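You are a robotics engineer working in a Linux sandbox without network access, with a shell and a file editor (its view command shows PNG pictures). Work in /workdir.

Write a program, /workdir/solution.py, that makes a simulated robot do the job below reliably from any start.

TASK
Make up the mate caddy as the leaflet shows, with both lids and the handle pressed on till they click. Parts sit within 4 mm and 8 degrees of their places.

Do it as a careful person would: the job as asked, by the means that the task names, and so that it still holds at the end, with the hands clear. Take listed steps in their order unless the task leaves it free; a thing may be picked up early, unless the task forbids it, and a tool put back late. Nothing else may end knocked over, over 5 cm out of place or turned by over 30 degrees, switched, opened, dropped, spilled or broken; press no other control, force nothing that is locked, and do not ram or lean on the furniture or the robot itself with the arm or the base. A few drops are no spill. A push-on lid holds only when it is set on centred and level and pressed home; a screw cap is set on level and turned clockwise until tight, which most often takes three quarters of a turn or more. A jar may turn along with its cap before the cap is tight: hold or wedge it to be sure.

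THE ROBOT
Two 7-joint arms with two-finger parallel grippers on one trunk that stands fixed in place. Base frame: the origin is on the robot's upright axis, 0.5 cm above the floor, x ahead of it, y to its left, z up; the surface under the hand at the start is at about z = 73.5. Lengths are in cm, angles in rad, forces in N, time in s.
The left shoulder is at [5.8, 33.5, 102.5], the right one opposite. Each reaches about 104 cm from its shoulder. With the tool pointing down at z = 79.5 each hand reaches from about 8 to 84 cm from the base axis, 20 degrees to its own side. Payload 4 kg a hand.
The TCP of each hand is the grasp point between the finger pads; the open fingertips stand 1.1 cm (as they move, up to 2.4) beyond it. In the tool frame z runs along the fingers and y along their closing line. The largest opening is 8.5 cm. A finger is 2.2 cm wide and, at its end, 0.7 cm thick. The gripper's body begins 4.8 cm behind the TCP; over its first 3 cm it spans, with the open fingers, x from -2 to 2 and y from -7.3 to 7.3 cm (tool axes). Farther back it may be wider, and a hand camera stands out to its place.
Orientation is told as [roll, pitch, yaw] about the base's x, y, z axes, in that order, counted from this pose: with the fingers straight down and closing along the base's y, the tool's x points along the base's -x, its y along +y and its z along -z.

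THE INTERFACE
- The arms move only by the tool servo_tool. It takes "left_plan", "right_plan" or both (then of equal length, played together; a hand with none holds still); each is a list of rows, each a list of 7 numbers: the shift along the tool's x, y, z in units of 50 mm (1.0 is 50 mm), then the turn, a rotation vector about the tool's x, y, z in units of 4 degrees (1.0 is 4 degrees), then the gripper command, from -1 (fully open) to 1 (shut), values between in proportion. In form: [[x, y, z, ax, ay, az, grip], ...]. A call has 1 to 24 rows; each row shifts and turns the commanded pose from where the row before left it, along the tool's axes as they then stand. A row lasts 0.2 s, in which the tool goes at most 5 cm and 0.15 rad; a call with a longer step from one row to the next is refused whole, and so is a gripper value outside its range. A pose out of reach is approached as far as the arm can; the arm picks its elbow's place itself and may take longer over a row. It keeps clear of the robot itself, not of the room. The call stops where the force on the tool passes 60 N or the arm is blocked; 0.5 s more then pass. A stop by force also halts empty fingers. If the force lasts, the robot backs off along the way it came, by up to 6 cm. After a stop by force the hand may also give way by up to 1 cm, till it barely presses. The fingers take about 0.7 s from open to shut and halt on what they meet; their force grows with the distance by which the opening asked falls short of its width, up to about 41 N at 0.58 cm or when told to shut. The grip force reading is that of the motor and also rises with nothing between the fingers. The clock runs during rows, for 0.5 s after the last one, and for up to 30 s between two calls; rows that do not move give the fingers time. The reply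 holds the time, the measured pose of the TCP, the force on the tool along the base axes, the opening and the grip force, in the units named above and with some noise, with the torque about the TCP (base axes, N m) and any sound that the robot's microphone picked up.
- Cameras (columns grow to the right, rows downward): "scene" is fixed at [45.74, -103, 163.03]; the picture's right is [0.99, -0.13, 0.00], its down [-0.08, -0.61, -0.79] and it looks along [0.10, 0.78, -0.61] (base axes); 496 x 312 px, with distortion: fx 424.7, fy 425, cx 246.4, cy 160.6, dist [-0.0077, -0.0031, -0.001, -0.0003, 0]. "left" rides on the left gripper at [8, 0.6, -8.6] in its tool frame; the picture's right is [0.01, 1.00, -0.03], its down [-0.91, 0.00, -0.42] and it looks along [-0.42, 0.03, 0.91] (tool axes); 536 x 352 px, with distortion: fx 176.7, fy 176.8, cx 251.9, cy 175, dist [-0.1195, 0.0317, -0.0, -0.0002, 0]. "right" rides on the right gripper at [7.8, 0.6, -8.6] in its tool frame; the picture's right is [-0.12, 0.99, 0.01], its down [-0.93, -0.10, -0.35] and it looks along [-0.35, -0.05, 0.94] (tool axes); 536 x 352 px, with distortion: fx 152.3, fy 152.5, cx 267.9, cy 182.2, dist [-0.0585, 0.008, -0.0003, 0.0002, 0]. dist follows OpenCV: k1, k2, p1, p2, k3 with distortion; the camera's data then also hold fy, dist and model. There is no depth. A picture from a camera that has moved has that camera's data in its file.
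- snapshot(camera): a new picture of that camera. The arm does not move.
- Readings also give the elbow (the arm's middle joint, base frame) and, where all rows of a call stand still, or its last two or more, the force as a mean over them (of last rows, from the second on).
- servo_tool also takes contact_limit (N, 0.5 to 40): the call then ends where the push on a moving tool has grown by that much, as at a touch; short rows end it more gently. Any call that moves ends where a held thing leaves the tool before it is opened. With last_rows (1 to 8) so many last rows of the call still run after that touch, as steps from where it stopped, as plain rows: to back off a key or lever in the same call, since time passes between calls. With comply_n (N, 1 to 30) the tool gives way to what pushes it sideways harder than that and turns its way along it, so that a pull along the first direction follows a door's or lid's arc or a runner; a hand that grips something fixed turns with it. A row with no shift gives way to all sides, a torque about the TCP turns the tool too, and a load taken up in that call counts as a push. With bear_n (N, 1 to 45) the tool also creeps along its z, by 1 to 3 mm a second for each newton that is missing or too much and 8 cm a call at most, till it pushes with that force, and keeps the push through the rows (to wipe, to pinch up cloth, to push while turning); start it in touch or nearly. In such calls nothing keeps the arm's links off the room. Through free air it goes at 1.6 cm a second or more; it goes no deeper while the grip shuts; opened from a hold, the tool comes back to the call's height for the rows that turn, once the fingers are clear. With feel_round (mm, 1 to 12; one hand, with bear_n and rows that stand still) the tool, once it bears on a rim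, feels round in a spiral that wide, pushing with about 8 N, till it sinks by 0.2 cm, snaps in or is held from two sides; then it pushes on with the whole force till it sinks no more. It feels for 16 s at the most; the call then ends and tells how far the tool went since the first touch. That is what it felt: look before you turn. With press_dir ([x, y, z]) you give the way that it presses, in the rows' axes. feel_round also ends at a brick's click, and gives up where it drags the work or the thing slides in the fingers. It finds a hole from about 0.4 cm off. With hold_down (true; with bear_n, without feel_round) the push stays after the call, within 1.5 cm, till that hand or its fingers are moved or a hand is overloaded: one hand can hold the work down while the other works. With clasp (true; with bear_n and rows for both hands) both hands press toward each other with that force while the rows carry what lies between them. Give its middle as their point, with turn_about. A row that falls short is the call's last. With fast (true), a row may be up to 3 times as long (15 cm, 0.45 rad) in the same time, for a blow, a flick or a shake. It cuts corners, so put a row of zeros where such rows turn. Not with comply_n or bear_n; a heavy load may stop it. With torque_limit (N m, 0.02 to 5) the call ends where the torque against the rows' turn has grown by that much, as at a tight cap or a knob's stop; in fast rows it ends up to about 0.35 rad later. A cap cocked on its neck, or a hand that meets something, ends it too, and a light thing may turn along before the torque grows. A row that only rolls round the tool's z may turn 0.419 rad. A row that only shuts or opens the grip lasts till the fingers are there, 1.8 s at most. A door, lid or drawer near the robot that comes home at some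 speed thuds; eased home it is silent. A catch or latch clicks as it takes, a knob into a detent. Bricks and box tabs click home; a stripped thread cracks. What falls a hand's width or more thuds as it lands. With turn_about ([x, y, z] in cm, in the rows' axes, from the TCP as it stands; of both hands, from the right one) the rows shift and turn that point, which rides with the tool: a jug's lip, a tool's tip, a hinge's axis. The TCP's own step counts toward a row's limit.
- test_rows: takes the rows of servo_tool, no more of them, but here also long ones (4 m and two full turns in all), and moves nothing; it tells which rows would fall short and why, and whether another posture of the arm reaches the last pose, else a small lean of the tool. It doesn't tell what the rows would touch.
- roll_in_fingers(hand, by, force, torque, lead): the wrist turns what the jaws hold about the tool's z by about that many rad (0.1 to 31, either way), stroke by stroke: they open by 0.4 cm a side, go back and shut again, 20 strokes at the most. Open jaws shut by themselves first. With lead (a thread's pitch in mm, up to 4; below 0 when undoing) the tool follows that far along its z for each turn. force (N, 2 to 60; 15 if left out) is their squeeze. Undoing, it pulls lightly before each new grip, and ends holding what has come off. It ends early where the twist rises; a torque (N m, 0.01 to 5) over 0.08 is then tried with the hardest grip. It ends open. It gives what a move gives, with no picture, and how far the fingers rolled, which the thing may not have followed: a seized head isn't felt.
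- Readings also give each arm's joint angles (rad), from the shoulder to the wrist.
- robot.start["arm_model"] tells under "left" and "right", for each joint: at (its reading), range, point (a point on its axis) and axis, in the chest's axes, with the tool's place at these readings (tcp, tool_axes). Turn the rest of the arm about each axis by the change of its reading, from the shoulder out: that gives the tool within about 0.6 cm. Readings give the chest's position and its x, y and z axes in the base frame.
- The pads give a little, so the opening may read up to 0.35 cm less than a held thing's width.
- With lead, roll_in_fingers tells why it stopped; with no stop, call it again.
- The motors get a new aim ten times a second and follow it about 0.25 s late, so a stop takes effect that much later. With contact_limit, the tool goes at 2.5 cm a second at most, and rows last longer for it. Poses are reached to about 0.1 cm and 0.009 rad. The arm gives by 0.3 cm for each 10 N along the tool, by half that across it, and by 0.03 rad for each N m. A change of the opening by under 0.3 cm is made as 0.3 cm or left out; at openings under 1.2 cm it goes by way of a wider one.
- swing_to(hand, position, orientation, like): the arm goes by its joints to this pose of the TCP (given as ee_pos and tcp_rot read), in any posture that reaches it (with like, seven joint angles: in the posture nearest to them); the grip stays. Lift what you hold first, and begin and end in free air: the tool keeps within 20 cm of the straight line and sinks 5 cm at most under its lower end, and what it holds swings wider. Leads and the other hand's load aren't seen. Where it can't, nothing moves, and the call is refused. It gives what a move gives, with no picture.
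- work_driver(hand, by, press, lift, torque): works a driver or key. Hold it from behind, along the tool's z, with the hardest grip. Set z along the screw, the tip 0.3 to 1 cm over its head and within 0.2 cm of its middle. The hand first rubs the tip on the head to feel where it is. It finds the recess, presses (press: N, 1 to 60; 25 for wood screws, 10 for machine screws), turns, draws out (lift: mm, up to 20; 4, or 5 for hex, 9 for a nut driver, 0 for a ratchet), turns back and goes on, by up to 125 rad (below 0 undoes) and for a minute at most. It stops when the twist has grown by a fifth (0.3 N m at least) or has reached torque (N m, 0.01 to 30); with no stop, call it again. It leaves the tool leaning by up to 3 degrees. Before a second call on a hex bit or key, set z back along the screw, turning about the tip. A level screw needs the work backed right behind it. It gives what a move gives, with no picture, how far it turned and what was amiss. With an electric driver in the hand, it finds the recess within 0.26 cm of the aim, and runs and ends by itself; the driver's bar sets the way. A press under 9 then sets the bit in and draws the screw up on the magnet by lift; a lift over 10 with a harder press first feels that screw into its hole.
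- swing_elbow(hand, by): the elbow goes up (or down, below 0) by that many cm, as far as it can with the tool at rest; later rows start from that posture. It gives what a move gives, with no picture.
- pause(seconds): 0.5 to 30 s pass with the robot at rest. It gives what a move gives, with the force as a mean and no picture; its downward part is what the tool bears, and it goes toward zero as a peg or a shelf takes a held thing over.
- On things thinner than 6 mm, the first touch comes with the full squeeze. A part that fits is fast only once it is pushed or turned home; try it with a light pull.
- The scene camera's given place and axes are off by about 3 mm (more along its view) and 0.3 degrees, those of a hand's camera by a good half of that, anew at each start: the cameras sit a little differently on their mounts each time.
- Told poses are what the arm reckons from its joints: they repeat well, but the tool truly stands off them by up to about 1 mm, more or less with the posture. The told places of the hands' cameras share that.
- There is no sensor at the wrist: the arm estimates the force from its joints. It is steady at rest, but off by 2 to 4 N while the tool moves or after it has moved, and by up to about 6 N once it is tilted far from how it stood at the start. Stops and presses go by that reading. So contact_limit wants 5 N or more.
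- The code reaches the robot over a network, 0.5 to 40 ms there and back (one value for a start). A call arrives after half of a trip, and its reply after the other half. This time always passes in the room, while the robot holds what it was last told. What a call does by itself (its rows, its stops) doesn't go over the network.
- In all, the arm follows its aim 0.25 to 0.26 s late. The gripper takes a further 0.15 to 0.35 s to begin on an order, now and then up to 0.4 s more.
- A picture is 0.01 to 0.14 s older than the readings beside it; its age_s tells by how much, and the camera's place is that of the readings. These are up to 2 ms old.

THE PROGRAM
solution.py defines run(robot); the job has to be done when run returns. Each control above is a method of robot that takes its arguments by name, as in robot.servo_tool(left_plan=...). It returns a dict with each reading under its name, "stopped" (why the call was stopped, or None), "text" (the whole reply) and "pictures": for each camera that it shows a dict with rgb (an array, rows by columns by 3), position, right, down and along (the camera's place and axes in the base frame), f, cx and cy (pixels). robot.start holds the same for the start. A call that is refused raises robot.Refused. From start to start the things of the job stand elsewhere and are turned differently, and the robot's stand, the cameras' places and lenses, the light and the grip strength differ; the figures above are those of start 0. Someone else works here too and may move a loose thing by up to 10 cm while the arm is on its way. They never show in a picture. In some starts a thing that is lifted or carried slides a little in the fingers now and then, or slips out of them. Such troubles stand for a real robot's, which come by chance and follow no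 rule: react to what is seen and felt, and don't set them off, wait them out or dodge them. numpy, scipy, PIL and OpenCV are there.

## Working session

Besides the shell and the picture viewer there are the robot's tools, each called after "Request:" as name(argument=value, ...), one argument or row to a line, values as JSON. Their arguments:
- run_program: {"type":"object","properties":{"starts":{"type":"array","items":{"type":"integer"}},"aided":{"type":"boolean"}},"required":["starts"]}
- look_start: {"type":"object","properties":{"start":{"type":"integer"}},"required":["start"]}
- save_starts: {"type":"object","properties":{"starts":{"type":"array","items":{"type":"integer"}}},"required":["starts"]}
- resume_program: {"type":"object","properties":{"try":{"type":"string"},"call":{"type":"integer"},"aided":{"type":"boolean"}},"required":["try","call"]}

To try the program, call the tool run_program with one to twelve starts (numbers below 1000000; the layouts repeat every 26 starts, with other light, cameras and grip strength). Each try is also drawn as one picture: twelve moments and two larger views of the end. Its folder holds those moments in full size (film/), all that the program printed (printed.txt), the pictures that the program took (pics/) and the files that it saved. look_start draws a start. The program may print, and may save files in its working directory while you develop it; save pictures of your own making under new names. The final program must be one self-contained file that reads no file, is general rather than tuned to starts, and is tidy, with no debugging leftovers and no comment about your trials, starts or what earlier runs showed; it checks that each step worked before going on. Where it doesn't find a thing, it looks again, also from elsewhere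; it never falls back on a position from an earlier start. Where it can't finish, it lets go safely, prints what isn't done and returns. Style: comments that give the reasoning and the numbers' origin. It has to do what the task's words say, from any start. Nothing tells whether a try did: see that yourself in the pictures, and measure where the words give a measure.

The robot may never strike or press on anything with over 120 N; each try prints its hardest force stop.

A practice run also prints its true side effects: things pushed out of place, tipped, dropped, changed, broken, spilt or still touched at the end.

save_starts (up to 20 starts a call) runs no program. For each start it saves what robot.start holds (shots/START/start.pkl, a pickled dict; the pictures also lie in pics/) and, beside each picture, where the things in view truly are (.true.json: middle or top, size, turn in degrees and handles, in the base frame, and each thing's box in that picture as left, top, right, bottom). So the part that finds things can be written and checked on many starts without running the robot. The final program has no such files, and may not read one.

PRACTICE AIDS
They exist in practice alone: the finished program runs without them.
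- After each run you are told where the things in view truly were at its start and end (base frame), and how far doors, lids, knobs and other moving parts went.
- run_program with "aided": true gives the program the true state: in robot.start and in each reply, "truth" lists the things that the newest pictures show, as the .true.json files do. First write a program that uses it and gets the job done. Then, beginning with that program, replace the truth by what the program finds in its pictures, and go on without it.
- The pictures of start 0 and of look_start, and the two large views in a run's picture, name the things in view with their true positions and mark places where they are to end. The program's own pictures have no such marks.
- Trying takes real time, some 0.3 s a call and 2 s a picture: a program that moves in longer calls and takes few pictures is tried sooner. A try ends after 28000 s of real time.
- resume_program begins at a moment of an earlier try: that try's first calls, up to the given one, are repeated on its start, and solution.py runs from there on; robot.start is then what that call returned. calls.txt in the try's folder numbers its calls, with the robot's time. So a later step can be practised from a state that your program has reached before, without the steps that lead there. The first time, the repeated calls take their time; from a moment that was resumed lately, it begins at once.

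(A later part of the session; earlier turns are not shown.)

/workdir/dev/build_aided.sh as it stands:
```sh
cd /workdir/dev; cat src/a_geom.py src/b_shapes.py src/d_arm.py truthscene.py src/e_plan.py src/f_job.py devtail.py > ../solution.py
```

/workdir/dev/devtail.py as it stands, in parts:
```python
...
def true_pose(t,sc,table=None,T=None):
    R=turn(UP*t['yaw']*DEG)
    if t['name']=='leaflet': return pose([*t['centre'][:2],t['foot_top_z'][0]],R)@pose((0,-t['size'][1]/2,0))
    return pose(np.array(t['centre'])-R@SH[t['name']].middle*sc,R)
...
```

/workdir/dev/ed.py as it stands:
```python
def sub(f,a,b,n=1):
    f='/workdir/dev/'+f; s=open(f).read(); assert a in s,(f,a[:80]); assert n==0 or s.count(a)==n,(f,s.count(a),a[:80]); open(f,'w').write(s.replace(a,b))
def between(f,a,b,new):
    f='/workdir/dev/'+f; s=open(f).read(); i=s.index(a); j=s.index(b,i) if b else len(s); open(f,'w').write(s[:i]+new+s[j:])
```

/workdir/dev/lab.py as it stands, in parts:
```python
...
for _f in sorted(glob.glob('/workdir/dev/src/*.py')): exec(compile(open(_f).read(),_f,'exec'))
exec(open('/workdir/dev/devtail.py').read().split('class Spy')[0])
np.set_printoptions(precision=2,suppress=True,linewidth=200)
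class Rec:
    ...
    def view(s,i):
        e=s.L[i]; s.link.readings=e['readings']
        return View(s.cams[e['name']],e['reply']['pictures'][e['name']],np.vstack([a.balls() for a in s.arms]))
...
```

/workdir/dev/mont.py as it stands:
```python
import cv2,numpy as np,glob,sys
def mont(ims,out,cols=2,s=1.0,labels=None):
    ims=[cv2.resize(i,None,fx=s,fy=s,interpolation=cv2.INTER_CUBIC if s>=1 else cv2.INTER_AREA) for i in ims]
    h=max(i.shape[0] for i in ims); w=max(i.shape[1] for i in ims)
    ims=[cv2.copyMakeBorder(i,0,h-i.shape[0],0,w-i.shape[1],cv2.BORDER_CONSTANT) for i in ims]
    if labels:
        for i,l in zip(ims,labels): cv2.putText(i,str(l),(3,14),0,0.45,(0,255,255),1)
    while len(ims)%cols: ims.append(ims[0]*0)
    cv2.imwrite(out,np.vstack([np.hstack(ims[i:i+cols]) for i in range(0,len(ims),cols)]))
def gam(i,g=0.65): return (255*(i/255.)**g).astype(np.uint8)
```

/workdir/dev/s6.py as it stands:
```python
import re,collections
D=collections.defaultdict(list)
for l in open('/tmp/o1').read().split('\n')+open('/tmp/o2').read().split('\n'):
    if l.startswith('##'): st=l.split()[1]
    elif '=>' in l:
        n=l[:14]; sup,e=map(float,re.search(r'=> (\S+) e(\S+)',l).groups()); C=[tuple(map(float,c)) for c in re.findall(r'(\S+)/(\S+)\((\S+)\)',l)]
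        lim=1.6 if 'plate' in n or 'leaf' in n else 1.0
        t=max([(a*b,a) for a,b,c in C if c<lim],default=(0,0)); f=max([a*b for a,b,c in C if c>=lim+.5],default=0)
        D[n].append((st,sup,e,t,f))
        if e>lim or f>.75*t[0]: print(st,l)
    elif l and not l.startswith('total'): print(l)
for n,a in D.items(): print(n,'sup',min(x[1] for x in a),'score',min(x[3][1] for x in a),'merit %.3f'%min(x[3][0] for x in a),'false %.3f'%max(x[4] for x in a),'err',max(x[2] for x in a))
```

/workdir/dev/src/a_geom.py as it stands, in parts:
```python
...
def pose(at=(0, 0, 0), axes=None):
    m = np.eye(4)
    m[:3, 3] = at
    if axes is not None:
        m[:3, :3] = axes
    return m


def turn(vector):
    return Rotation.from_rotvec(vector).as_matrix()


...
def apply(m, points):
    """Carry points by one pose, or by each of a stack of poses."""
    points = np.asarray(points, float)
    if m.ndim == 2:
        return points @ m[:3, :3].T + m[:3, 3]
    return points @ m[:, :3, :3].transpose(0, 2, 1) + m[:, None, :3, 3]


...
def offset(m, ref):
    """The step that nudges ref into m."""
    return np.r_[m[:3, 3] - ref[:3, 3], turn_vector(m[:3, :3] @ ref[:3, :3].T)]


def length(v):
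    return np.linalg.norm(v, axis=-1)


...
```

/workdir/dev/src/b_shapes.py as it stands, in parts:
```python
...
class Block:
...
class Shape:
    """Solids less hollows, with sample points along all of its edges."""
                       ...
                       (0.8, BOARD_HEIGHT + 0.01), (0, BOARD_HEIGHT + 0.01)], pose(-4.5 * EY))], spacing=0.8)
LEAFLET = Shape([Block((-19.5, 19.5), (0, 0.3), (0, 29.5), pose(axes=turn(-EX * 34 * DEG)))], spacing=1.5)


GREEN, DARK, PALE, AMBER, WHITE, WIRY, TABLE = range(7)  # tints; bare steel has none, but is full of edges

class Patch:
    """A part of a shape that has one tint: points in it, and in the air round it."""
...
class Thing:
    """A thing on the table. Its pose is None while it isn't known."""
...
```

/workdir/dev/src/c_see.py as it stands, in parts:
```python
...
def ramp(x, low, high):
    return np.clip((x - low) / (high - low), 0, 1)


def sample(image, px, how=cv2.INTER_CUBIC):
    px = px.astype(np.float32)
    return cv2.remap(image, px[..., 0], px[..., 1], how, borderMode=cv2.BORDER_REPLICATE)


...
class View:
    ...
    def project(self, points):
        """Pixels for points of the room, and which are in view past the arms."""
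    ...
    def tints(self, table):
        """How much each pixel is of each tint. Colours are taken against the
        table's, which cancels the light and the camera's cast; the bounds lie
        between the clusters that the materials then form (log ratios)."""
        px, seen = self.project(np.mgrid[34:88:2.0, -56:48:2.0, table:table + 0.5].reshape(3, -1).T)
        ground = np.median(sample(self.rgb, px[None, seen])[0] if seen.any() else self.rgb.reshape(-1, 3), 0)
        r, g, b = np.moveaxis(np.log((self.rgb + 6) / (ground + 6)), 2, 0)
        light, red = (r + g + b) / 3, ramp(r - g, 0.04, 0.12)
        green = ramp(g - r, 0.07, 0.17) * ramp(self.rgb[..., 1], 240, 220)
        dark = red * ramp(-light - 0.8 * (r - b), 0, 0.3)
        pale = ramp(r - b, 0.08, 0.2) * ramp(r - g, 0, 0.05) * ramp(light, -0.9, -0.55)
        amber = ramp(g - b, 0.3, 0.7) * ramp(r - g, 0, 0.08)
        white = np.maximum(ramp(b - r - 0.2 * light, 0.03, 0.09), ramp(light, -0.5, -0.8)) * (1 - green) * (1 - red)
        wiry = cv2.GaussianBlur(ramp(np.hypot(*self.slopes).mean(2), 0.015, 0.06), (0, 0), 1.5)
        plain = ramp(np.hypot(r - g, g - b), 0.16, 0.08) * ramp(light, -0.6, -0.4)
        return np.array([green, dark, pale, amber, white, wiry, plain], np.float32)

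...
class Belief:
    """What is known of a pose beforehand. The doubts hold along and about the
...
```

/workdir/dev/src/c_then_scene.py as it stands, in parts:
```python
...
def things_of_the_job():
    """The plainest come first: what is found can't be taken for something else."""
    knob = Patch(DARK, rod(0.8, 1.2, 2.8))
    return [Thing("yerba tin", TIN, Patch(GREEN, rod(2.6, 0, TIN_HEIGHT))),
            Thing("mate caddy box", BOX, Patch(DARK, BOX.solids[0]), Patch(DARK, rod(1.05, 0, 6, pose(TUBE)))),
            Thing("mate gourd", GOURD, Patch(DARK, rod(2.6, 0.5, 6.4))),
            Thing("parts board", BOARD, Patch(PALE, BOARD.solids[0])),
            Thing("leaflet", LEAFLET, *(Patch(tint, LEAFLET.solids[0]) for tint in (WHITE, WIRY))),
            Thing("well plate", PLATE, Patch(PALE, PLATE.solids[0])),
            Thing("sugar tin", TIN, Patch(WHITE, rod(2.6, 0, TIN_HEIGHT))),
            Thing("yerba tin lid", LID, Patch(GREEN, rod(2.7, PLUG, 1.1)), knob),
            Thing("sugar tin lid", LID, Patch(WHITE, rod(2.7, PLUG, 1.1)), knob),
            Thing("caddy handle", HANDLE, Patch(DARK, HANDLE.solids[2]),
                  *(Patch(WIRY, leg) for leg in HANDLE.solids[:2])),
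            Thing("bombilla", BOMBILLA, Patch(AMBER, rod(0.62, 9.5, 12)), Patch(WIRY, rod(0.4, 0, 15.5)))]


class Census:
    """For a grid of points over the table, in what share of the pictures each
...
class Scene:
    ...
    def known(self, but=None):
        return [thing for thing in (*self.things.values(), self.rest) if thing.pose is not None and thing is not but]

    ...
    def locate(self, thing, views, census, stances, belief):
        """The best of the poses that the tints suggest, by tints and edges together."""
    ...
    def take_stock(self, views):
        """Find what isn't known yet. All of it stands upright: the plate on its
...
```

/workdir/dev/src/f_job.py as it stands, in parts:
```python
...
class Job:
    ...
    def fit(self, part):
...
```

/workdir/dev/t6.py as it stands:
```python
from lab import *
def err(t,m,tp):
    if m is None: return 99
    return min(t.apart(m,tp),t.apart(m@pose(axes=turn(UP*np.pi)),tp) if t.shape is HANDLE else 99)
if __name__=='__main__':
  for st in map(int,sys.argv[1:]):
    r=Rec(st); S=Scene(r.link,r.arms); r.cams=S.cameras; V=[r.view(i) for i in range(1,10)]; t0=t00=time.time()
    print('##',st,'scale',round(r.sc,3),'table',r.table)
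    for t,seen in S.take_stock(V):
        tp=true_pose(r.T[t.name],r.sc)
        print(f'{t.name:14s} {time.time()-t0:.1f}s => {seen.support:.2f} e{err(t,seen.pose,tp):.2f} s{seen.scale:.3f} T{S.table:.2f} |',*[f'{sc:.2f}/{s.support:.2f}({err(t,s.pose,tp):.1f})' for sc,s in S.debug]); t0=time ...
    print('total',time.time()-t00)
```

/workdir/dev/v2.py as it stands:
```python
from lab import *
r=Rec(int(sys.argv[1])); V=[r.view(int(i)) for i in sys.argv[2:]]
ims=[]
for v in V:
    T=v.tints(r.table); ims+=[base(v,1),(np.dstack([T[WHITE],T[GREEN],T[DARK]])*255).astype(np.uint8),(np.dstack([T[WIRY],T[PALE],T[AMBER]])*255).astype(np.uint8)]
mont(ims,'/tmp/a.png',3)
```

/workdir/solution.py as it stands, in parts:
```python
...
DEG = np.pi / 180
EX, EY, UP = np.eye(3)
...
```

View /tmp/a.png

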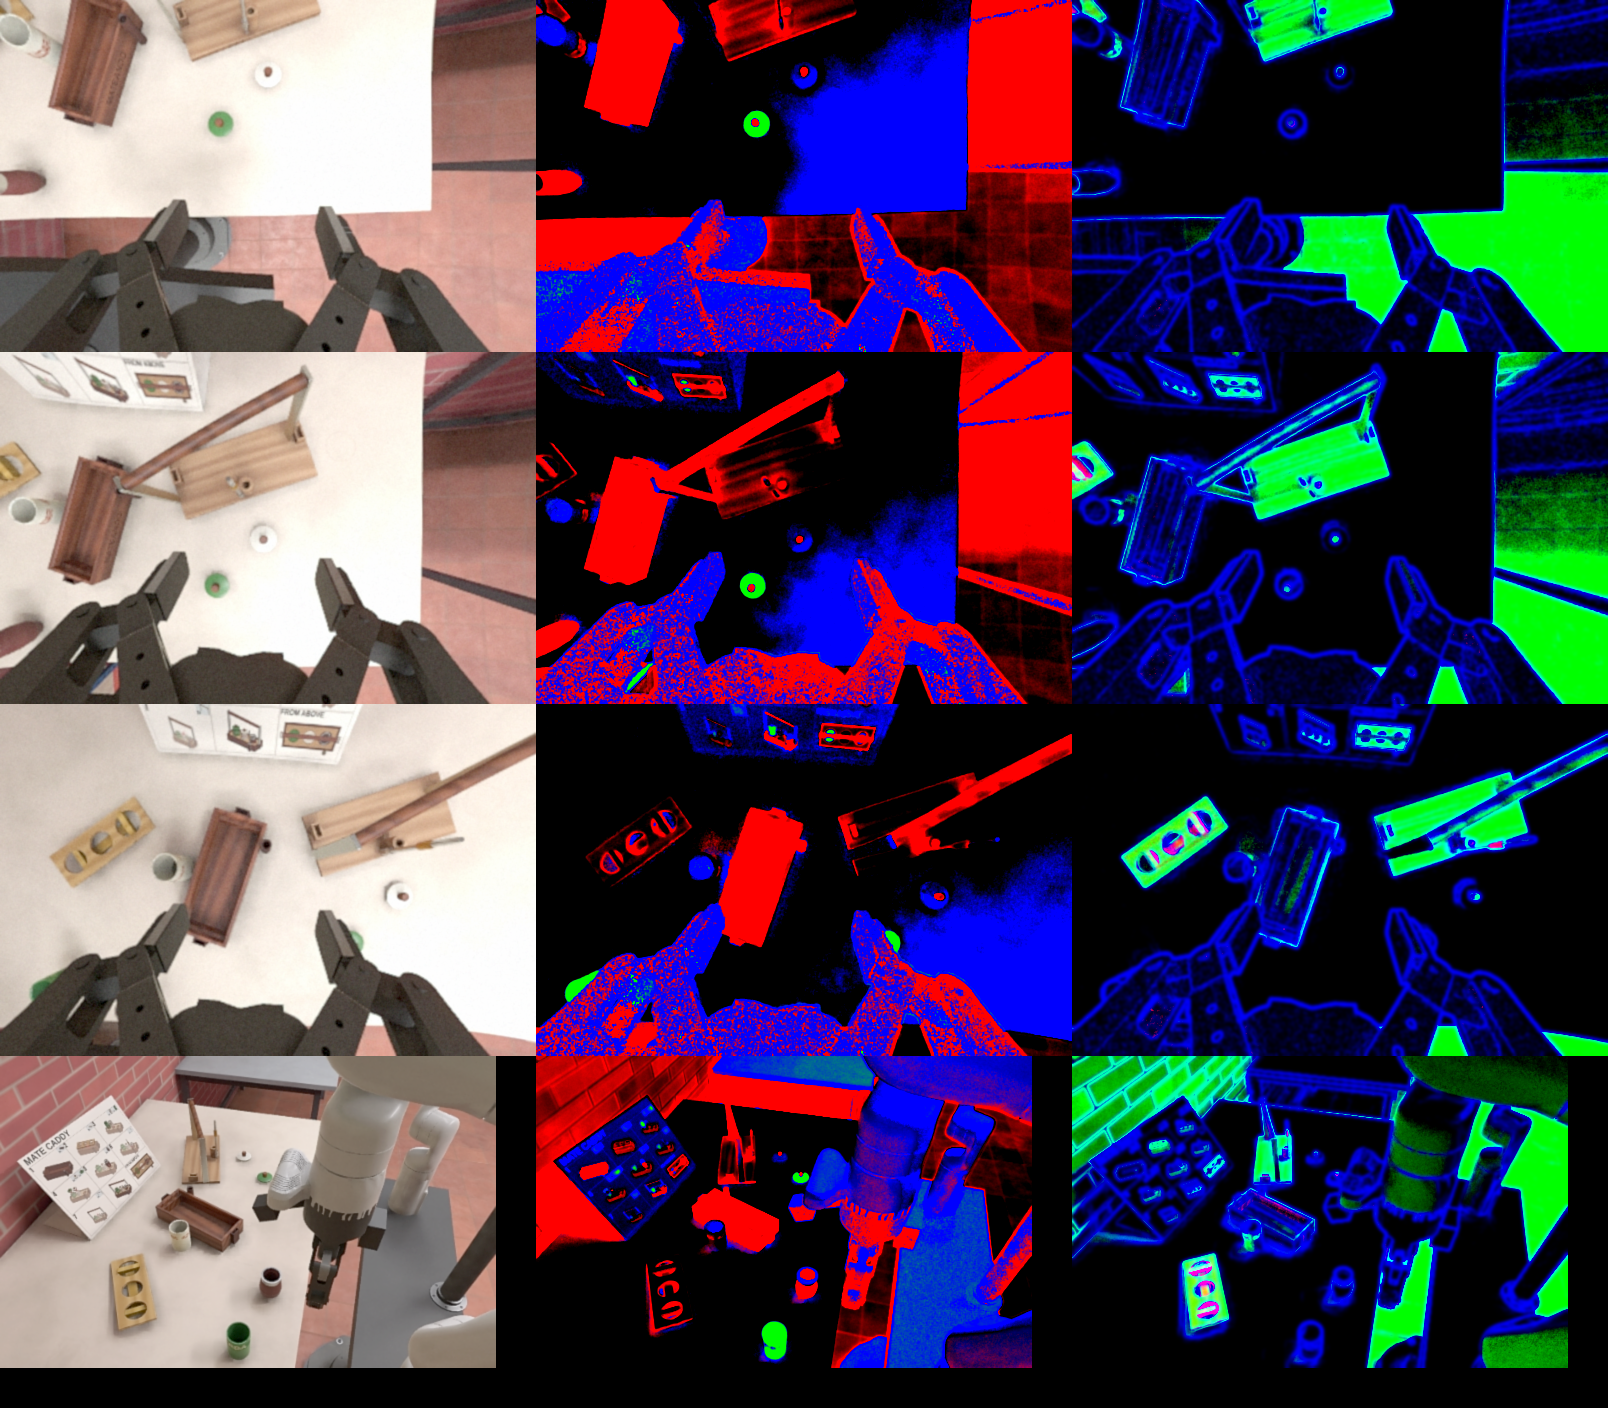

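```bash
cd /workdir/dev; cat > e1.py <<'E'
from ed import *
f='src/c_see.py'
between(f,'        white = np.maximum(','        plain = ','''        around = cv2.medianBlur(self.rgb.astype(np.uint8), 61) + 6.0
        odd = ramp(length(np.log((self.rgb + 6) / around)), 0.08, 0.35)
        white = np.maximum(ramp(b - r - 0.2 * light, 0.03, 0.09) * (1 - red), 0.7 * odd * (1 - dark) * (1 - pale))
        white *= 1 - green
''')
sub(f,'wiry, plain','odd, plain')
sub('src/b_shapes.py','WIRY, TABLE = range(7)  # tints; bare steel has none, but is full of edges','ODD, TABLE = range(7)  # tints; steel is only unlike what is round it')
sub('src/c_then_scene.py','WIRY','ODD',0)
sub('t6.py','tp=true_pose(r.T[t.name],r.sc)','tp=true_pose(r.T[t.name],r.sc) if t.name in r.T else seen.pose')
E
python e1.py; sed -i 's/WIRY/ODD/' v2.py;  python v2.py 28 6 7 9
export OMP_NUM_THREADS=1 OPENBLAS_NUM_THREADS=1; (python t6.py 16 17 18 19 20 21 22 23 24 25 26 27 > /tmp/o1 2>&1 & python t6.py 28 29 30 31 32 33 8 35 36 37 38 39 > /tmp/o2 2>&1; wait); python s6.py | grep -v '^[0-9]* parts b' | cut -c1-180
```

```text
16 well plate     2.0s => 0.49 e0.27 s0.916 T74.76 | 0.74/0.34(23.0) 0.65/0.49(0.3) 0.61/0.34(23.1) 0.55/0.49(0.3) 0.54/0.49(0.3) 0.51/0.16(1.8) 0.50/0.34(23.0) 0.49/0.29(29.3)
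17 leaflet        2.4s => 0.32 e3.01 s0.956 T73.91 | 0.32/0.07(7.9) 0.30/0.30(3.3) 0.27/0.26(11.8) 0.27/0.03(23.2) 0.26/0.08(12.8) 0.26/0.27(11.4) 0.26/0.34(3.6) 0.25/0.07(13.0)
18 leaflet        2.4s => 0.28 e14.23 s1.057 T74.32 | 0.25/0.23(12.5) 0.25/0.02(21.9) 0.24/0.01(21.1) 0.24/0.08(35.6) 0.24/0.01(29.9) 0.23/0.01(19.6) 0.23/0.23(12.4) 0.23/0.02(16.6
19 mate caddy box 4.5s => 0.21 e0.18 s0.948 T74.38 | 0.33/0.21(0.2) 0.31/0.05(1.9) 0.29/0.02(3.3) 0.29/0.20(29.6) 0.28/0.03(5.9) 0.28/0.02(30.2) 0.27/0.12(30.3) 0.25/0.20(29.6)
19 leaflet        2.2s => 0.32 e13.82 s1.037 T74.13 | 0.27/0.26(12.0) 0.26/0.30(13.8) 0.25/0.30(13.9) 0.25/0.00(30.0) 0.24/0.05(23.4) 0.24/0.02(20.2) 0.24/0.22(17.7) 0.24/0.06(18.1
20 leaflet        2.3s => 0.31 e1.09 s1.013 T73.38 | 0.29/0.03(19.5) 0.27/0.28(0.8) 0.26/0.22(13.6) 0.26/0.03(18.1) 0.26/0.03(15.3) 0.25/0.04(18.6) 0.24/0.03(17.5) 0.24/0.27(0.8)
21 leaflet        2.5s => 0.37 e0.87 s1.008 T74.78 | 0.27/0.27(12.6) 0.26/0.02(26.5) 0.25/-0.00(21.7) 0.25/0.29(5.5) 0.25/0.36(0.8) 0.25/0.26(12.7) 0.24/0.26(12.5) 0.24/0.08(16.4)
22 mate caddy box 5.1s => 0.22 e0.78 s0.915 T74.68 | 0.33/0.22(0.8) 0.31/0.19(28.5) 0.31/0.02(28.8) 0.30/0.19(28.5) 0.28/0.01(28.4) 0.27/0.03(4.5) 0.27/0.02(29.1) 0.27/0.17(0.9)
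22 leaflet        2.4s => 0.31 e2.03 s0.933 T74.49 | 0.31/0.28(1.1) 0.30/0.07(2.4) 0.30/0.31(2.0) 0.29/0.28(1.1) 0.29/0.17(13.7) 0.28/0.08(7.1) 0.28/0.03(26.5) 0.28/0.28(1.2)
23 leaflet        2.5s => 0.31 e13.21 s0.992 T73.98 | 0.35/0.29(13.1) 0.33/0.06(14.0) 0.32/0.28(12.9) 0.32/0.30(13.2) 0.31/0.02(23.2) 0.31/0.03(25.0) 0.29/0.31(13.2) 0.28/0.03(15.4
24 leaflet        2.3s => 0.38 e0.80 s1.097 T73.22 | 0.33/0.10(3.9) 0.30/0.38(0.8) 0.30/0.24(11.9) 0.30/0.24(11.5) 0.30/0.32(3.3) 0.29/0.01(13.2) 0.29/0.10(4.0) 0.29/0.03(6.4)
25 leaflet        2.6s => 0.22 e11.12 s0.928 T73.45 | 0.26/0.09(12.6) 0.26/0.06(22.7) 0.26/0.02(14.5) 0.25/0.22(11.1) 0.25/0.22(11.1) 0.25/0.04(14.6) 0.24/0.21(13.7) 0.24/0.02(25.6
26 leaflet        2.6s => 0.38 e0.72 s0.996 T73.51 | 0.43/0.36(0.8) 0.40/0.38(2.1) 0.37/0.36(0.8) 0.36/0.36(0.8) 0.36/0.02(14.5) 0.35/0.36(0.8) 0.34/0.02(5.7) 0.34/0.34(12.5)
27 leaflet        2.6s => 0.30 e1.05 s1.065 T74.41 | 0.36/0.22(12.0) 0.35/0.21(13.3) 0.31/0.30(1.0) 0.30/0.21(11.4) 0.30/0.22(12.0) 0.29/0.01(18.3) 0.29/0.02(16.9) 0.28/0.04(25.4)
28 leaflet        2.2s => 0.41 e1.42 s0.961 T73.69 | 0.24/0.02(16.1) 0.22/0.28(13.0) 0.22/0.37(0.8) 0.22/0.01(17.0) 0.22/0.28(13.0) 0.22/0.00(22.8) 0.21/0.29(11.9) 0.21/-0.00(21.0)
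29 mate caddy box 4.6s => 0.34 e0.38 s0.934 T73.84 | 0.32/0.34(0.4) 0.30/0.34(0.4) 0.29/0.01(29.1) 0.28/0.12(29.5) 0.27/0.31(29.3) 0.27/0.31(29.3) 0.27/0.03(5.6) 0.27/0.34(0.4)
29 leaflet        2.4s => 0.26 e12.47 s0.982 T73.61 | 0.31/0.24(8.3) 0.31/0.26(12.5) 0.30/0.24(11.0) 0.29/0.02(11.0) 0.28/0.01(23.1) 0.26/0.01(14.8) 0.25/0.01(19.0) 0.25/0.26(12.5)
29 bombilla       1.8s => 0.29 e1.01 s0.943 T73.61 | 0.31/0.27(0.8) 0.12/0.10(99.0) 0.11/0.11(10.0)
31 leaflet        2.6s => 0.40 e1.97 s1.038 T73.13 | 0.33/0.01(14.0) 0.33/0.32(7.0) 0.31/0.10(14.2) 0.30/0.08(12.0) 0.30/0.36(3.8) 0.29/0.09(8.2) 0.29/0.00(19.7) 0.29/0.10(12.1)
32 leaflet        2.1s => 0.32 e0.00 s1.051 T74.61 | 0.38/0.03(21.0) 0.35/0.01(28.9) 0.31/0.02(13.2) 0.31/0.28(4.8) 0.30/0.29(4.5) 0.30/0.28(5.0) 0.30/0.30(1.7) 0.30/0.02(12.5)
36 leaflet        2.6s => 0.30 e14.22 s1.088 T73.39 | 0.27/0.01(24.6) 0.27/0.30(14.2) 0.27/0.02(28.0) 0.26/0.27(12.1) 0.25/0.02(24.5) 0.24/0.28(10.5) 0.24/0.28(11.8) 0.24/0.03(15.6
37 leaflet        2.5s => 0.27 e11.88 s0.952 T73.92 | 0.28/0.08(14.8) 0.25/0.02(24.7) 0.24/0.03(21.6) 0.24/0.26(11.7) 0.24/0.02(25.4) 0.23/0.03(15.9) 0.23/0.00(27.3) 0.23/0.26(12.0
38 leaflet        2.4s => 0.29 e0.00 s1.019 T72.92 | 0.28/0.28(0.4) 0.28/0.27(2.4) 0.27/0.01(5.0) 0.27/0.05(14.3) 0.26/0.28(0.2) 0.26/0.06(13.9) 0.26/0.12(2.4) 0.26/0.04(15.7)
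39 leaflet        2.4s => 0.39 e0.69 s0.995 T74.36 | 0.40/0.39(0.6) 0.37/0.09(13.3) 0.37/0.32(4.6) 0.36/0.39(0.6) 0.34/0.01(14.4) 0.34/0.33(4.3) 0.34/0.01(17.3) 0.32/0.28(12.3)
39 bombilla       1.6s => 0.23 e1.06 s0.976 T74.36 | 0.28/0.23(1.1)
yerba tin      sup 0.32 score 0.45 merit 0.161 false 0.065 err 0.74
mate caddy box sup 0.18 score 0.28 merit 0.046 false 0.084 err 0.84
mate gourd     sup 0.29 score 0.33 merit 0.122 false 0.028 err 0.64
parts board    sup 0.28 score 0.6 merit 0.189 false 0.194 err 0.57
leaflet        sup 0.22 score 0 merit 0.000 false 0.152 err 14.23
well plate     sup 0.39 score 0.55 merit 0.220 false 0.252 err 1.41
sugar tin      sup 0.19 score 0.17 merit 0.049 false 0.052 err 0.57
yerba tin lid  sup 0.36 score 0.45 merit 0.198 false 0.101 err 0.48
sugar tin lid  sup 0.29 score 0.42 merit 0.157 false 0.057 err 0.55
caddy handle   sup 0.37 score 0.14 merit 0.057 false 0.039 err 0.57
bombilla       sup 0.19 score 0 merit 0.000 false 0.020 err 1.06
```

View /tmp/a.png

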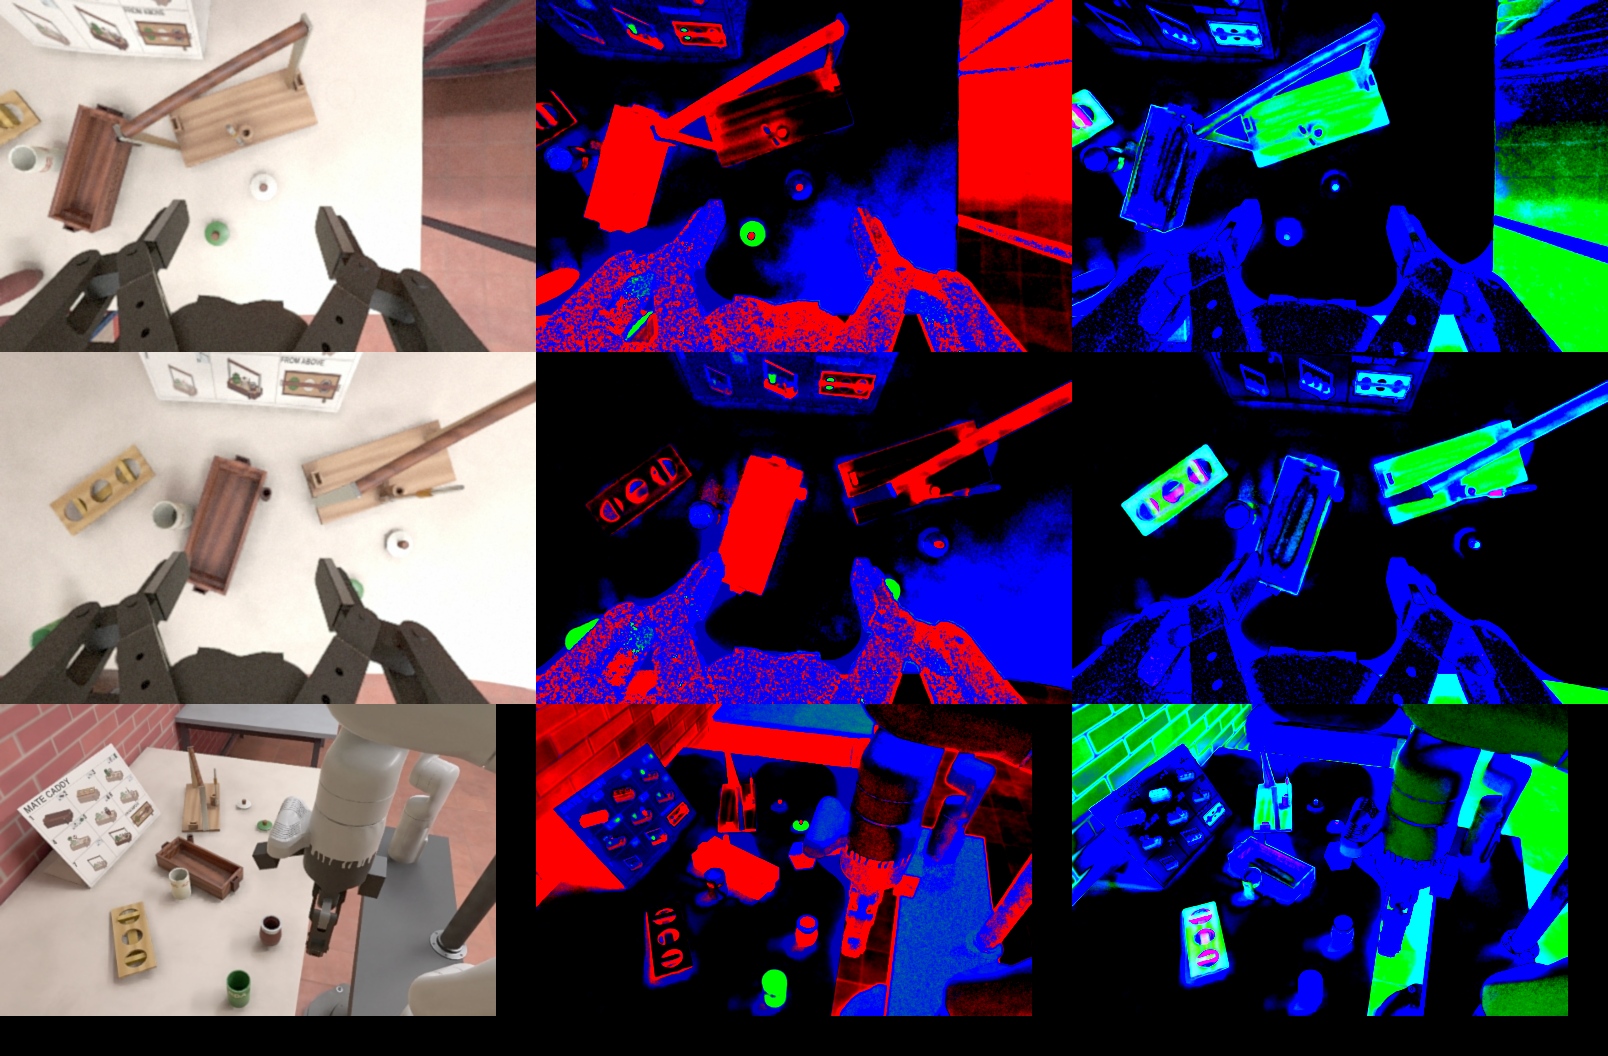

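```bash
cd /workdir/dev; cat > v3.py <<'E'
from lab import *
ims=[]
for st in (26,39,33,24,16,20):
    r=Rec(st); V=[r.view(i) for i in range(1,10)]; t=Thing('leaflet',LEAFLET); t.pose=true_pose(r.T['leaflet'],1); t.scale=r.T['leaflet']['size'][0]/39; print(r.T['leaflet'])
    s=fit(t,V,Belief(t.pose,(.5,.5,.2),(1e-3,1e-3,.02)),slack=.5); print(s.support,offset(s.pose,t.pose))
    g=np.stack(np.meshgrid(np.arange(-22,22,1/12),0,np.arange(32,-2,-1/12)),-1)[0].transpose(1,0,2)
    P=apply(s.pose@pose(axes=turn(-EX*34*DEG)),g*t.scale)
    v=V[8]; px,ok=v.project(P); ims.append(sample(v.rgb,px).clip(0,255).astype(np.uint8)[:,:,::-1])
mont(ims,'/tmp/a.png',3)
E
python v3.py
```

```text
{'name': 'leaflet', 'centre': [98.0, 19.9, 85.8], 'size': [39.0, 17.9, 24.6], 'yaw': -77.0, 'tilt': 0, 'foot_top_z': [73.5, 98.1]}
0.28447964204139803 [ 0.21  0.19  0.63 -0.   -0.   -0.01]
{'name': 'leaflet', 'centre': [98.4, -31.9, 86.7], 'size': [38.8, 17.8, 24.5], 'yaw': -88.0, 'tilt': 0, 'foot_top_z': [74.5, 99.0]}
0.24868414753781154 [-0.06 -0.09  0.29 -0.   -0.   -0.  ]
{'name': 'leaflet', 'centre': [92.9, -39.1, 86.7], 'size': [39.0, 17.9, 24.6], 'yaw': -102.0, 'tilt': 0, 'foot_top_z': [74.4, 99.0]}
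0.21449929329699502 [-0.02  0.23  0.43 -0.   -0.    0.02]
{'name': 'leaflet', 'centre': [91.6, -32.0, 86.6], 'size': [42.7, 19.6, 27.0], 'yaw': -104.0, 'tilt': 0, 'foot_top_z': [73.1, 100.0]}
0.3247210392115227 [-0.06  0.18  0.74 -0.   -0.   -0.  ]
{'name': 'leaflet', 'centre': [94.7, -4.2, 87.4], 'size': [39.6, 18.2, 25.0], 'yaw': -88.0, 'tilt': 0, 'foot_top_z': [74.9, 99.9]}
0.25634679880503086 [-0.12  0.24  0.69 -0.   -0.   -0.01]
{'name': 'leaflet', 'centre': [89.2, -3.0, 86.7], 'size': [42.0, 19.3, 26.5], 'yaw': -99.0, 'tilt': 0, 'foot_top_z': [73.4, 100.0]}
0.18623556338061154 [ 0.03 -0.16  0.89  0.   -0.    0.01]
```

View /tmp/a.png

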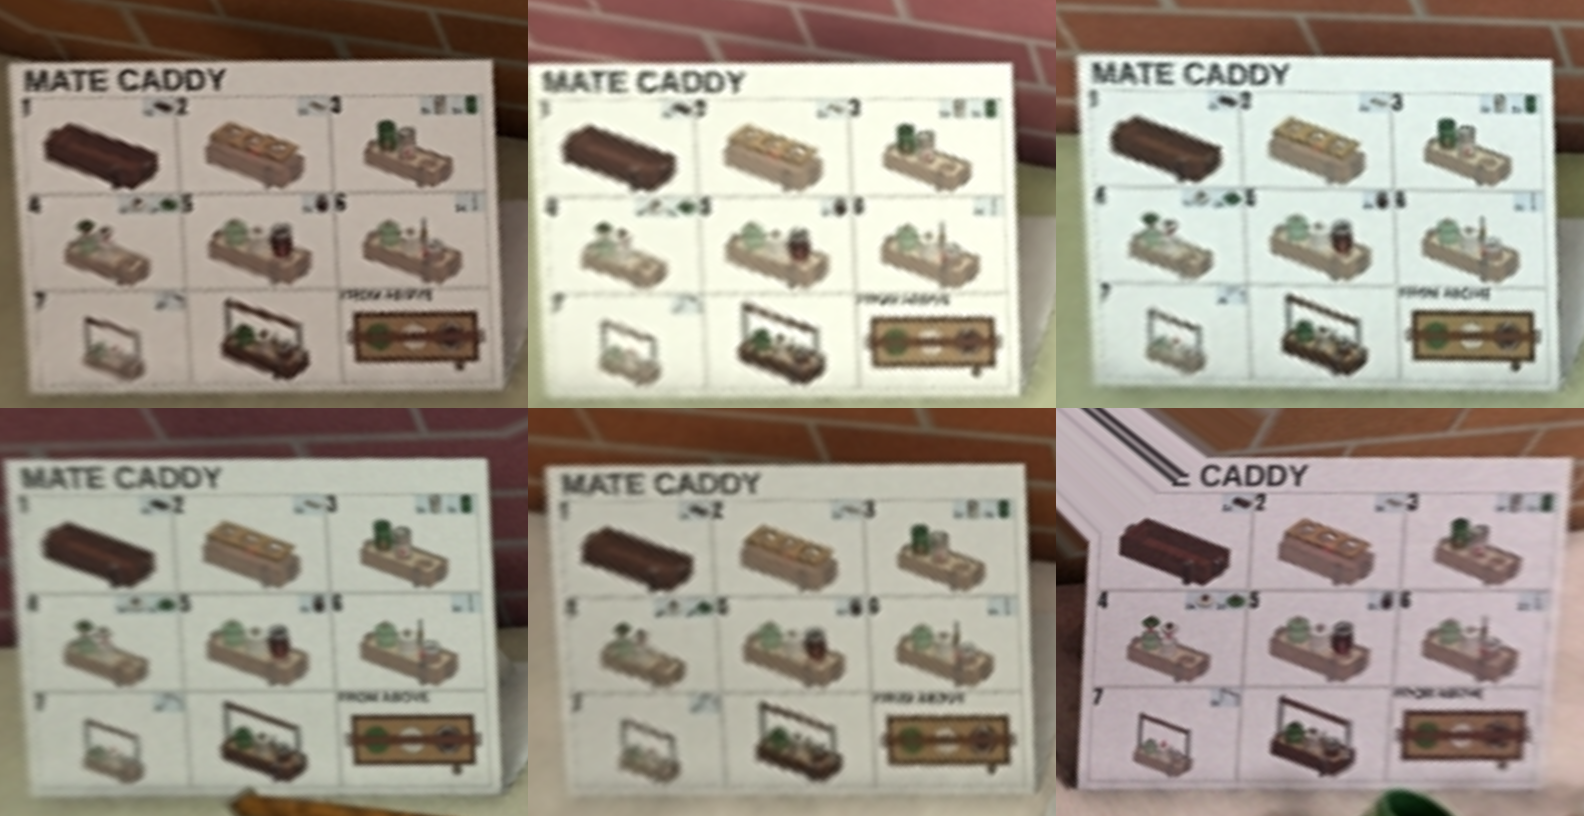

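```bash
cd /workdir/dev; cat > e1.py <<'E'
from ed import *
sub('src/b_shapes.py','LEAFLET = Shape([Block((-19.5, 19.5), (0, 0.3), (0, 29.5), pose(axes=turn(-EX * 34 * DEG)))], spacing=1.5)\n\n',
'''SHEET = pose(0.5 * UP, turn(-EX * 30 * DEG))  # the leaflet leans back on its stand
LEAFLET = Shape([Block((-20.6, 20.6), (0, 0.3), (0, 29.4), SHEET)], spacing=1.5)
''')
sub('src/c_then_scene.py','*(Patch(tint, LEAFLET.solids[0]) for tint in (WHITE, ODD))),','*bottom_row),')
sub('src/c_then_scene.py','''    return [Thing("yerba tin"''','''    bottom_row = [Patch(ODD, Block(x, (0, 0.3), (1.2, 6), SHEET)) for x in ((-16, -10.5), (-3.7, 3.7), (7.7, 18.8))]
    return [Thing("yerba tin"''')
sub('devtail.py',"SH={","SH={")
E
python e1.py
export OMP_NUM_THREADS=1 OPENBLAS_NUM_THREADS=1; (python t6.py 16 17 18 19 20 21 22 23 24 25 26 27 > /tmp/o1 2>&1 & python t6.py 28 29 30 31 32 33 8 35 36 37 38 39 > /tmp/o2 2>&1; wait); python s6.py | grep -v '^[0-9]* [pm]' | cut -c1-180
```

```text
16 well plate     2.0s => 0.49 e0.27 s0.916 T74.76 | 0.74/0.34(23.0) 0.65/0.49(0.3) 0.61/0.34(23.1) 0.55/0.49(0.3) 0.54/0.49(0.3) 0.51/0.16(1.8) 0.50/0.34(23.0) 0.49/0.29(29.3)
17 leaflet        2.1s => 0.16 e81.50 s1.055 T73.91 | 0.30/0.02(72.5) 0.30/0.07(74.9) 0.25/0.15(81.0) 0.23/0.17(84.2) 0.22/0.01(67.8) 0.21/0.01(35.7) 0.21/0.01(53.5) 0.17/0.01(53.6
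18 leaflet        1.9s => 0.36 e61.38 s0.838 T74.32 | 0.18/0.08(30.9) 0.18/0.03(63.2) 0.17/0.03(78.5) 0.17/0.03(45.9) 0.16/0.02(32.2) 0.15/0.36(61.4) 0.14/0.01(40.1) 0.14/0.16(77.6
21 leaflet        2.4s => 0.23 e66.38 s1.042 T74.78 | 0.22/0.16(86.2) 0.21/0.01(77.5) 0.20/0.16(67.0) 0.19/0.01(37.1) 0.19/0.02(40.8) 0.19/0.20(66.4) 0.17/0.03(49.0) 0.17/0.01(71.3
23 leaflet        2.2s => 0.21 e63.99 s1.062 T73.98 | 0.18/0.21(64.0) 0.18/0.03(22.1) 0.17/0.02(26.1) 0.17/0.02(38.1) 0.17/0.04(23.5) 0.16/0.05(30.8) 0.16/0.02(37.0) 0.16/0.03(44.3
24 leaflet        2.1s => 0.21 e83.78 s1.031 T73.22 | 0.22/0.20(83.1) 0.21/0.01(75.8) 0.20/0.19(72.2) 0.17/0.03(37.7) 0.16/0.01(32.4) 0.16/0.03(19.2) 0.16/0.02(37.1) 0.15/0.02(34.4
26 leaflet        2.1s => 0.19 e65.09 s1.006 T73.51 | 0.23/0.18(65.1) 0.22/0.17(62.7) 0.20/0.17(63.2) 0.19/0.16(74.8) 0.17/0.04(21.7) 0.17/0.02(74.9) 0.17/0.02(59.4) 0.17/0.06(73.3
27 leaflet        2.1s => 0.27 e80.07 s1.074 T74.41 | 0.22/0.13(79.3) 0.22/0.03(75.1) 0.21/0.09(35.0) 0.16/0.06(76.4) 0.16/0.03(30.1) 0.16/0.04(30.7) 0.15/0.01(25.3) 0.15/0.01(32.6
29 bombilla       1.9s => 0.29 e1.01 s0.943 T73.61 | 0.31/0.27(0.8) 0.12/0.10(99.0) 0.11/0.11(10.0)
32 leaflet        2.2s => 0.18 e0.00 s1.001 T74.61 | 0.19/0.17(1.0) 0.19/0.16(11.5) 0.18/0.05(38.6) 0.18/0.07(38.8) 0.17/0.01(65.5) 0.17/0.05(67.5) 0.16/0.01(79.1) 0.16/0.19(24.8)
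33 leaflet        2.6s => 0.19 e66.13 s0.974 T74.18 | 0.21/0.17(66.4) 0.20/0.06(45.8) 0.19/0.02(63.2) 0.19/0.07(65.8) 0.19/0.03(51.0) 0.18/0.01(30.8) 0.17/0.01(44.1) 0.17/0.03(36.6
36 leaflet        2.1s => 0.47 e3.75 s0.922 T73.39 | 0.25/0.02(62.4) 0.25/0.16(68.5) 0.17/0.02(32.7) 0.16/0.47(3.8) 0.16/0.02(38.8) 0.15/0.04(80.0) 0.15/0.01(48.1) 0.14/0.36(70.7)
39 leaflet        1.8s => 0.35 e53.49 s1.078 T74.36 | 0.19/0.20(70.2) 0.19/0.21(66.3) 0.18/0.03(54.1) 0.17/0.35(53.7) 0.17/0.18(71.2) 0.17/0.01(45.7) 0.16/0.04(52.9) 0.15/0.33(56.5
39 bombilla       1.6s => 0.23 e1.06 s0.976 T74.36 | 0.28/0.23(1.1)
yerba tin      sup 0.32 score 0.45 merit 0.161 false 0.065 err 0.74
mate caddy box sup 0.18 score 0.28 merit 0.046 false 0.084 err 0.84
mate gourd     sup 0.29 score 0.33 merit 0.122 false 0.028 err 0.64
parts board    sup 0.28 score 0.6 merit 0.189 false 0.194 err 0.57
leaflet        sup 0.16 score 0 merit 0.000 false 0.075 err 83.78
well plate     sup 0.39 score 0.55 merit 0.220 false 0.252 err 1.41
sugar tin      sup 0.19 score 0.17 merit 0.049 false 0.043 err 0.57
yerba tin lid  sup 0.36 score 0.45 merit 0.198 false 0.101 err 0.48
sugar tin lid  sup 0.29 score 0.42 merit 0.154 false 0.081 err 0.55
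caddy handle   sup 0.37 score 0.14 merit 0.057 false 0.039 err 0.57
bombilla       sup 0.19 score 0 merit 0.000 false 0.020 err 1.06
```

```bash
cd /workdir/dev; grep -n "bottom_row" src/c_then_scene.py
cat > t7.py <<'E'
from lab import *
from t6 import err
# cache the scene up to the leaflet, then try variants of its patches
def rows(t,z=(1.2,6)): return [Patch(t, Block(x, (0, 0.3), z, SHEET)) for x in ((-16, -10.5), (-3.7, 3.7), (7.7, 18.8))]
W=Patch(WHITE,LEAFLET.solids[0]); O=Patch(ODD,LEAFLET.solids[0]); R=rows(ODD); P9=Patch(PALE,Block((8.5,18),(0,.3),(2.2,6),SHEET)); D8=Patch(DARK,Block((-3,3),(0,.3),(1.2,4.2),SHEET)); D1=Patch(DARK,Block((-17,-10),(0,.3),(18,21.5),SHEET))
D9=Patch(DARK,Block((8,18.5),(0,.3),(2,6.3),SHEET))
VAR={'W':[W],'W+R':[W,*R],'W+P9':[W,P9],'W+P9+D8':[W,P9,D8],'WW+D9+D8':[W,W,D9,D8],'W+P9+D1':[W,P9,D1]}
for st in map(int,sys.argv[1:]):
    r=Rec(st); S=Scene(r.link,r.arms); r.cams=S.cameras; V=[r.view(i) for i in range(1,10)]
    if 'leaflet' not in r.T: continue
    for t,seen in S.take_stock(V):
        if t.name=='leaflet': break
    tp=true_pose(r.T['leaflet'],1); C=Census(S,V,S.known()); out=[]
    for n,p in VAR.items():
        t.patches=p
        s=S.locate(t,V,C,[(turn(UP*y*DEG),0) for y in range(-130,-50,4)],partial(Belief,shift=(.6,.6,.15),angle=(1e-4,1e-4,.05),scale=.04))
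        sc=max(S.debug,key=lambda f:f[0]*f[1].support)[0] if S.debug else 0
        out.append(f'{n} {sc:.2f}/{s.support:.2f}({err(t,s.pose,tp):.1f})')
    print(st,' | '.join(out))
E
export OMP_NUM_THREADS=1 OPENBLAS_NUM_THREADS=1; (python t7.py 16 17 18 19 20 21 22 23 24 25 26 > /tmp/p1 2>&1 & python t7.py 27 28 29 30 31 33 8 35 36 37 39 > /tmp/p2 2>&1; wait); cat /tmp/p1 /tmp/p2
```

```text
8:    bottom_row = [Patch(ODD, Block(x, (0, 0.3), (1.2, 6), SHEET)) for x in ((-16, -10.5), (-3.7, 3.7), (7.7, 18.8))]
13:            Thing("leaflet", LEAFLET, *bottom_row),
16 W 0.14/0.15(78.5) | W+R 0.19/0.51(0.3) | W+P9 0.17/0.51(0.3) | W+P9+D8 0.21/0.51(0.3) | WW+D9+D8 0.18/0.51(0.3) | W+P9+D1 0.22/0.51(0.3)
17 W 0.17/0.57(0.3) | W+R 0.15/0.57(0.3) | W+P9 0.16/0.57(0.4) | W+P9+D8 0.17/0.57(0.3) | WW+D9+D8 0.21/0.57(0.3) | W+P9+D1 0.18/0.57(0.4)
18 W 0.20/0.10(27.8) | W+R 0.12/0.20(65.1) | W+P9 0.16/0.48(0.3) | W+P9+D8 0.17/0.48(0.3) | WW+D9+D8 0.14/0.48(0.3) | W+P9+D1 0.13/0.48(0.3)
19 W 0.17/0.53(0.4) | W+R 0.17/0.53(0.4) | W+P9 0.16/0.53(0.4) | W+P9+D8 0.20/0.53(0.4) | WW+D9+D8 0.22/0.53(0.4) | W+P9+D1 0.14/0.53(0.4)
20 W 0.18/0.47(0.3) | W+R 0.18/0.47(0.3) | W+P9 0.18/0.47(0.3) | W+P9+D8 0.21/0.47(0.3) | WW+D9+D8 0.23/0.47(0.3) | W+P9+D1 0.21/0.47(0.3)
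21 W 0.12/0.06(11.1) | W+R 0.13/0.61(0.3) | W+P9 0.16/0.61(0.3) | W+P9+D8 0.19/0.61(0.3) | WW+D9+D8 0.17/0.61(0.3) | W+P9+D1 0.18/0.61(0.3)
22 W 0.16/0.51(0.6) | W+R 0.18/0.51(0.6) | W+P9 0.15/0.51(0.6) | W+P9+D8 0.19/0.51(0.6) | WW+D9+D8 0.18/0.51(0.6) | W+P9+D1 0.19/0.51(0.6)
23 W 0.19/0.62(0.3) | W+R 0.14/0.62(0.3) | W+P9 0.19/0.62(0.3) | W+P9+D8 0.22/0.62(0.3) | WW+D9+D8 0.22/0.62(0.3) | W+P9+D1 0.19/0.62(0.3)
24 W 0.16/0.59(0.2) | W+R 0.13/0.59(0.2) | W+P9 0.17/0.59(0.2) | W+P9+D8 0.22/0.59(0.2) | WW+D9+D8 0.20/0.59(0.2) | W+P9+D1 0.18/0.59(0.2)
25 W 0.20/0.48(0.4) | W+R 0.16/0.48(0.4) | W+P9 0.16/0.48(0.4) | W+P9+D8 0.18/0.48(0.4) | WW+D9+D8 0.22/0.48(0.4) | W+P9+D1 0.18/0.48(0.4)
26 W 0.16/0.61(0.4) | W+R 0.13/0.61(0.4) | W+P9 0.20/0.61(0.4) | W+P9+D8 0.24/0.61(0.4) | WW+D9+D8 0.20/0.61(0.4) | W+P9+D1 0.23/0.61(0.4)
27 W 0.16/0.59(0.2) | W+R 0.13/0.59(0.2) | W+P9 0.17/0.59(0.2) | W+P9+D8 0.20/0.59(0.2) | WW+D9+D8 0.19/0.59(0.2) | W+P9+D1 0.16/0.59(0.2)
28 W 0.15/0.59(0.3) | W+R 0.20/0.59(0.3) | W+P9 0.22/0.59(0.3) | W+P9+D8 0.24/0.59(0.3) | WW+D9+D8 0.19/0.59(0.3) | W+P9+D1 0.23/0.59(0.3)
29 W 0.12/0.59(0.3) | W+R 0.12/0.60(0.3) | W+P9 0.14/0.59(0.3) | W+P9+D8 0.17/0.59(0.3) | WW+D9+D8 0.16/0.59(0.3) | W+P9+D1 0.11/0.60(0.3)
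30 W 0.15/0.27(0.8) | W+R 0.19/0.28(0.8) | W+P9 0.11/0.28(0.8) | W+P9+D8 0.15/0.28(0.8) | WW+D9+D8 0.19/0.28(0.8) | W+P9+D1 0.13/0.28(0.8)
31 W 0.17/0.58(0.4) | W+R 0.15/0.58(0.4) | W+P9 0.19/0.58(0.4) | W+P9+D8 0.20/0.58(0.4) | WW+D9+D8 0.19/0.58(0.4) | W+P9+D1 0.15/0.58(0.4)
33 W 0.15/0.66(0.3) | W+R 0.11/0.21(60.0) | W+P9 0.17/0.66(0.3) | W+P9+D8 0.21/0.66(0.3) | WW+D9+D8 0.17/0.66(0.3) | W+P9+D1 0.20/0.66(0.3)
8 W 0.17/0.55(0.4) | W+R 0.15/0.56(0.4) | W+P9 0.19/0.55(0.4) | W+P9+D8 0.22/0.55(0.4) | WW+D9+D8 0.20/0.55(0.4) | W+P9+D1 0.19/0.55(0.4)
35 W 0.14/0.61(0.3) | W+R 0.15/0.61(0.3) | W+P9 0.21/0.61(0.3) | W+P9+D8 0.23/0.61(0.3) | WW+D9+D8 0.18/0.61(0.3) | W+P9+D1 0.22/0.61(0.3)
36 W 0.14/0.64(0.3) | W+R 0.11/0.64(0.3) | W+P9 0.17/0.64(0.3) | W+P9+D8 0.17/0.64(0.3) | WW+D9+D8 0.14/0.64(0.3) | W+P9+D1 0.18/0.64(0.3)
37 W 0.16/0.65(0.4) | W+R 0.13/0.44(2.1) | W+P9 0.17/0.65(0.4) | W+P9+D8 0.17/0.65(0.4) | WW+D9+D8 0.16/0.65(0.4) | W+P9+D1 0.15/0.65(0.4)
39 W 0.19/0.63(0.2) | W+R 0.12/0.63(0.2) | W+P9 0.21/0.63(0.2) | W+P9+D8 0.22/0.63(0.2) | WW+D9+D8 0.17/0.63(0.2) | W+P9+D1 0.22/0.63(0.2)
```

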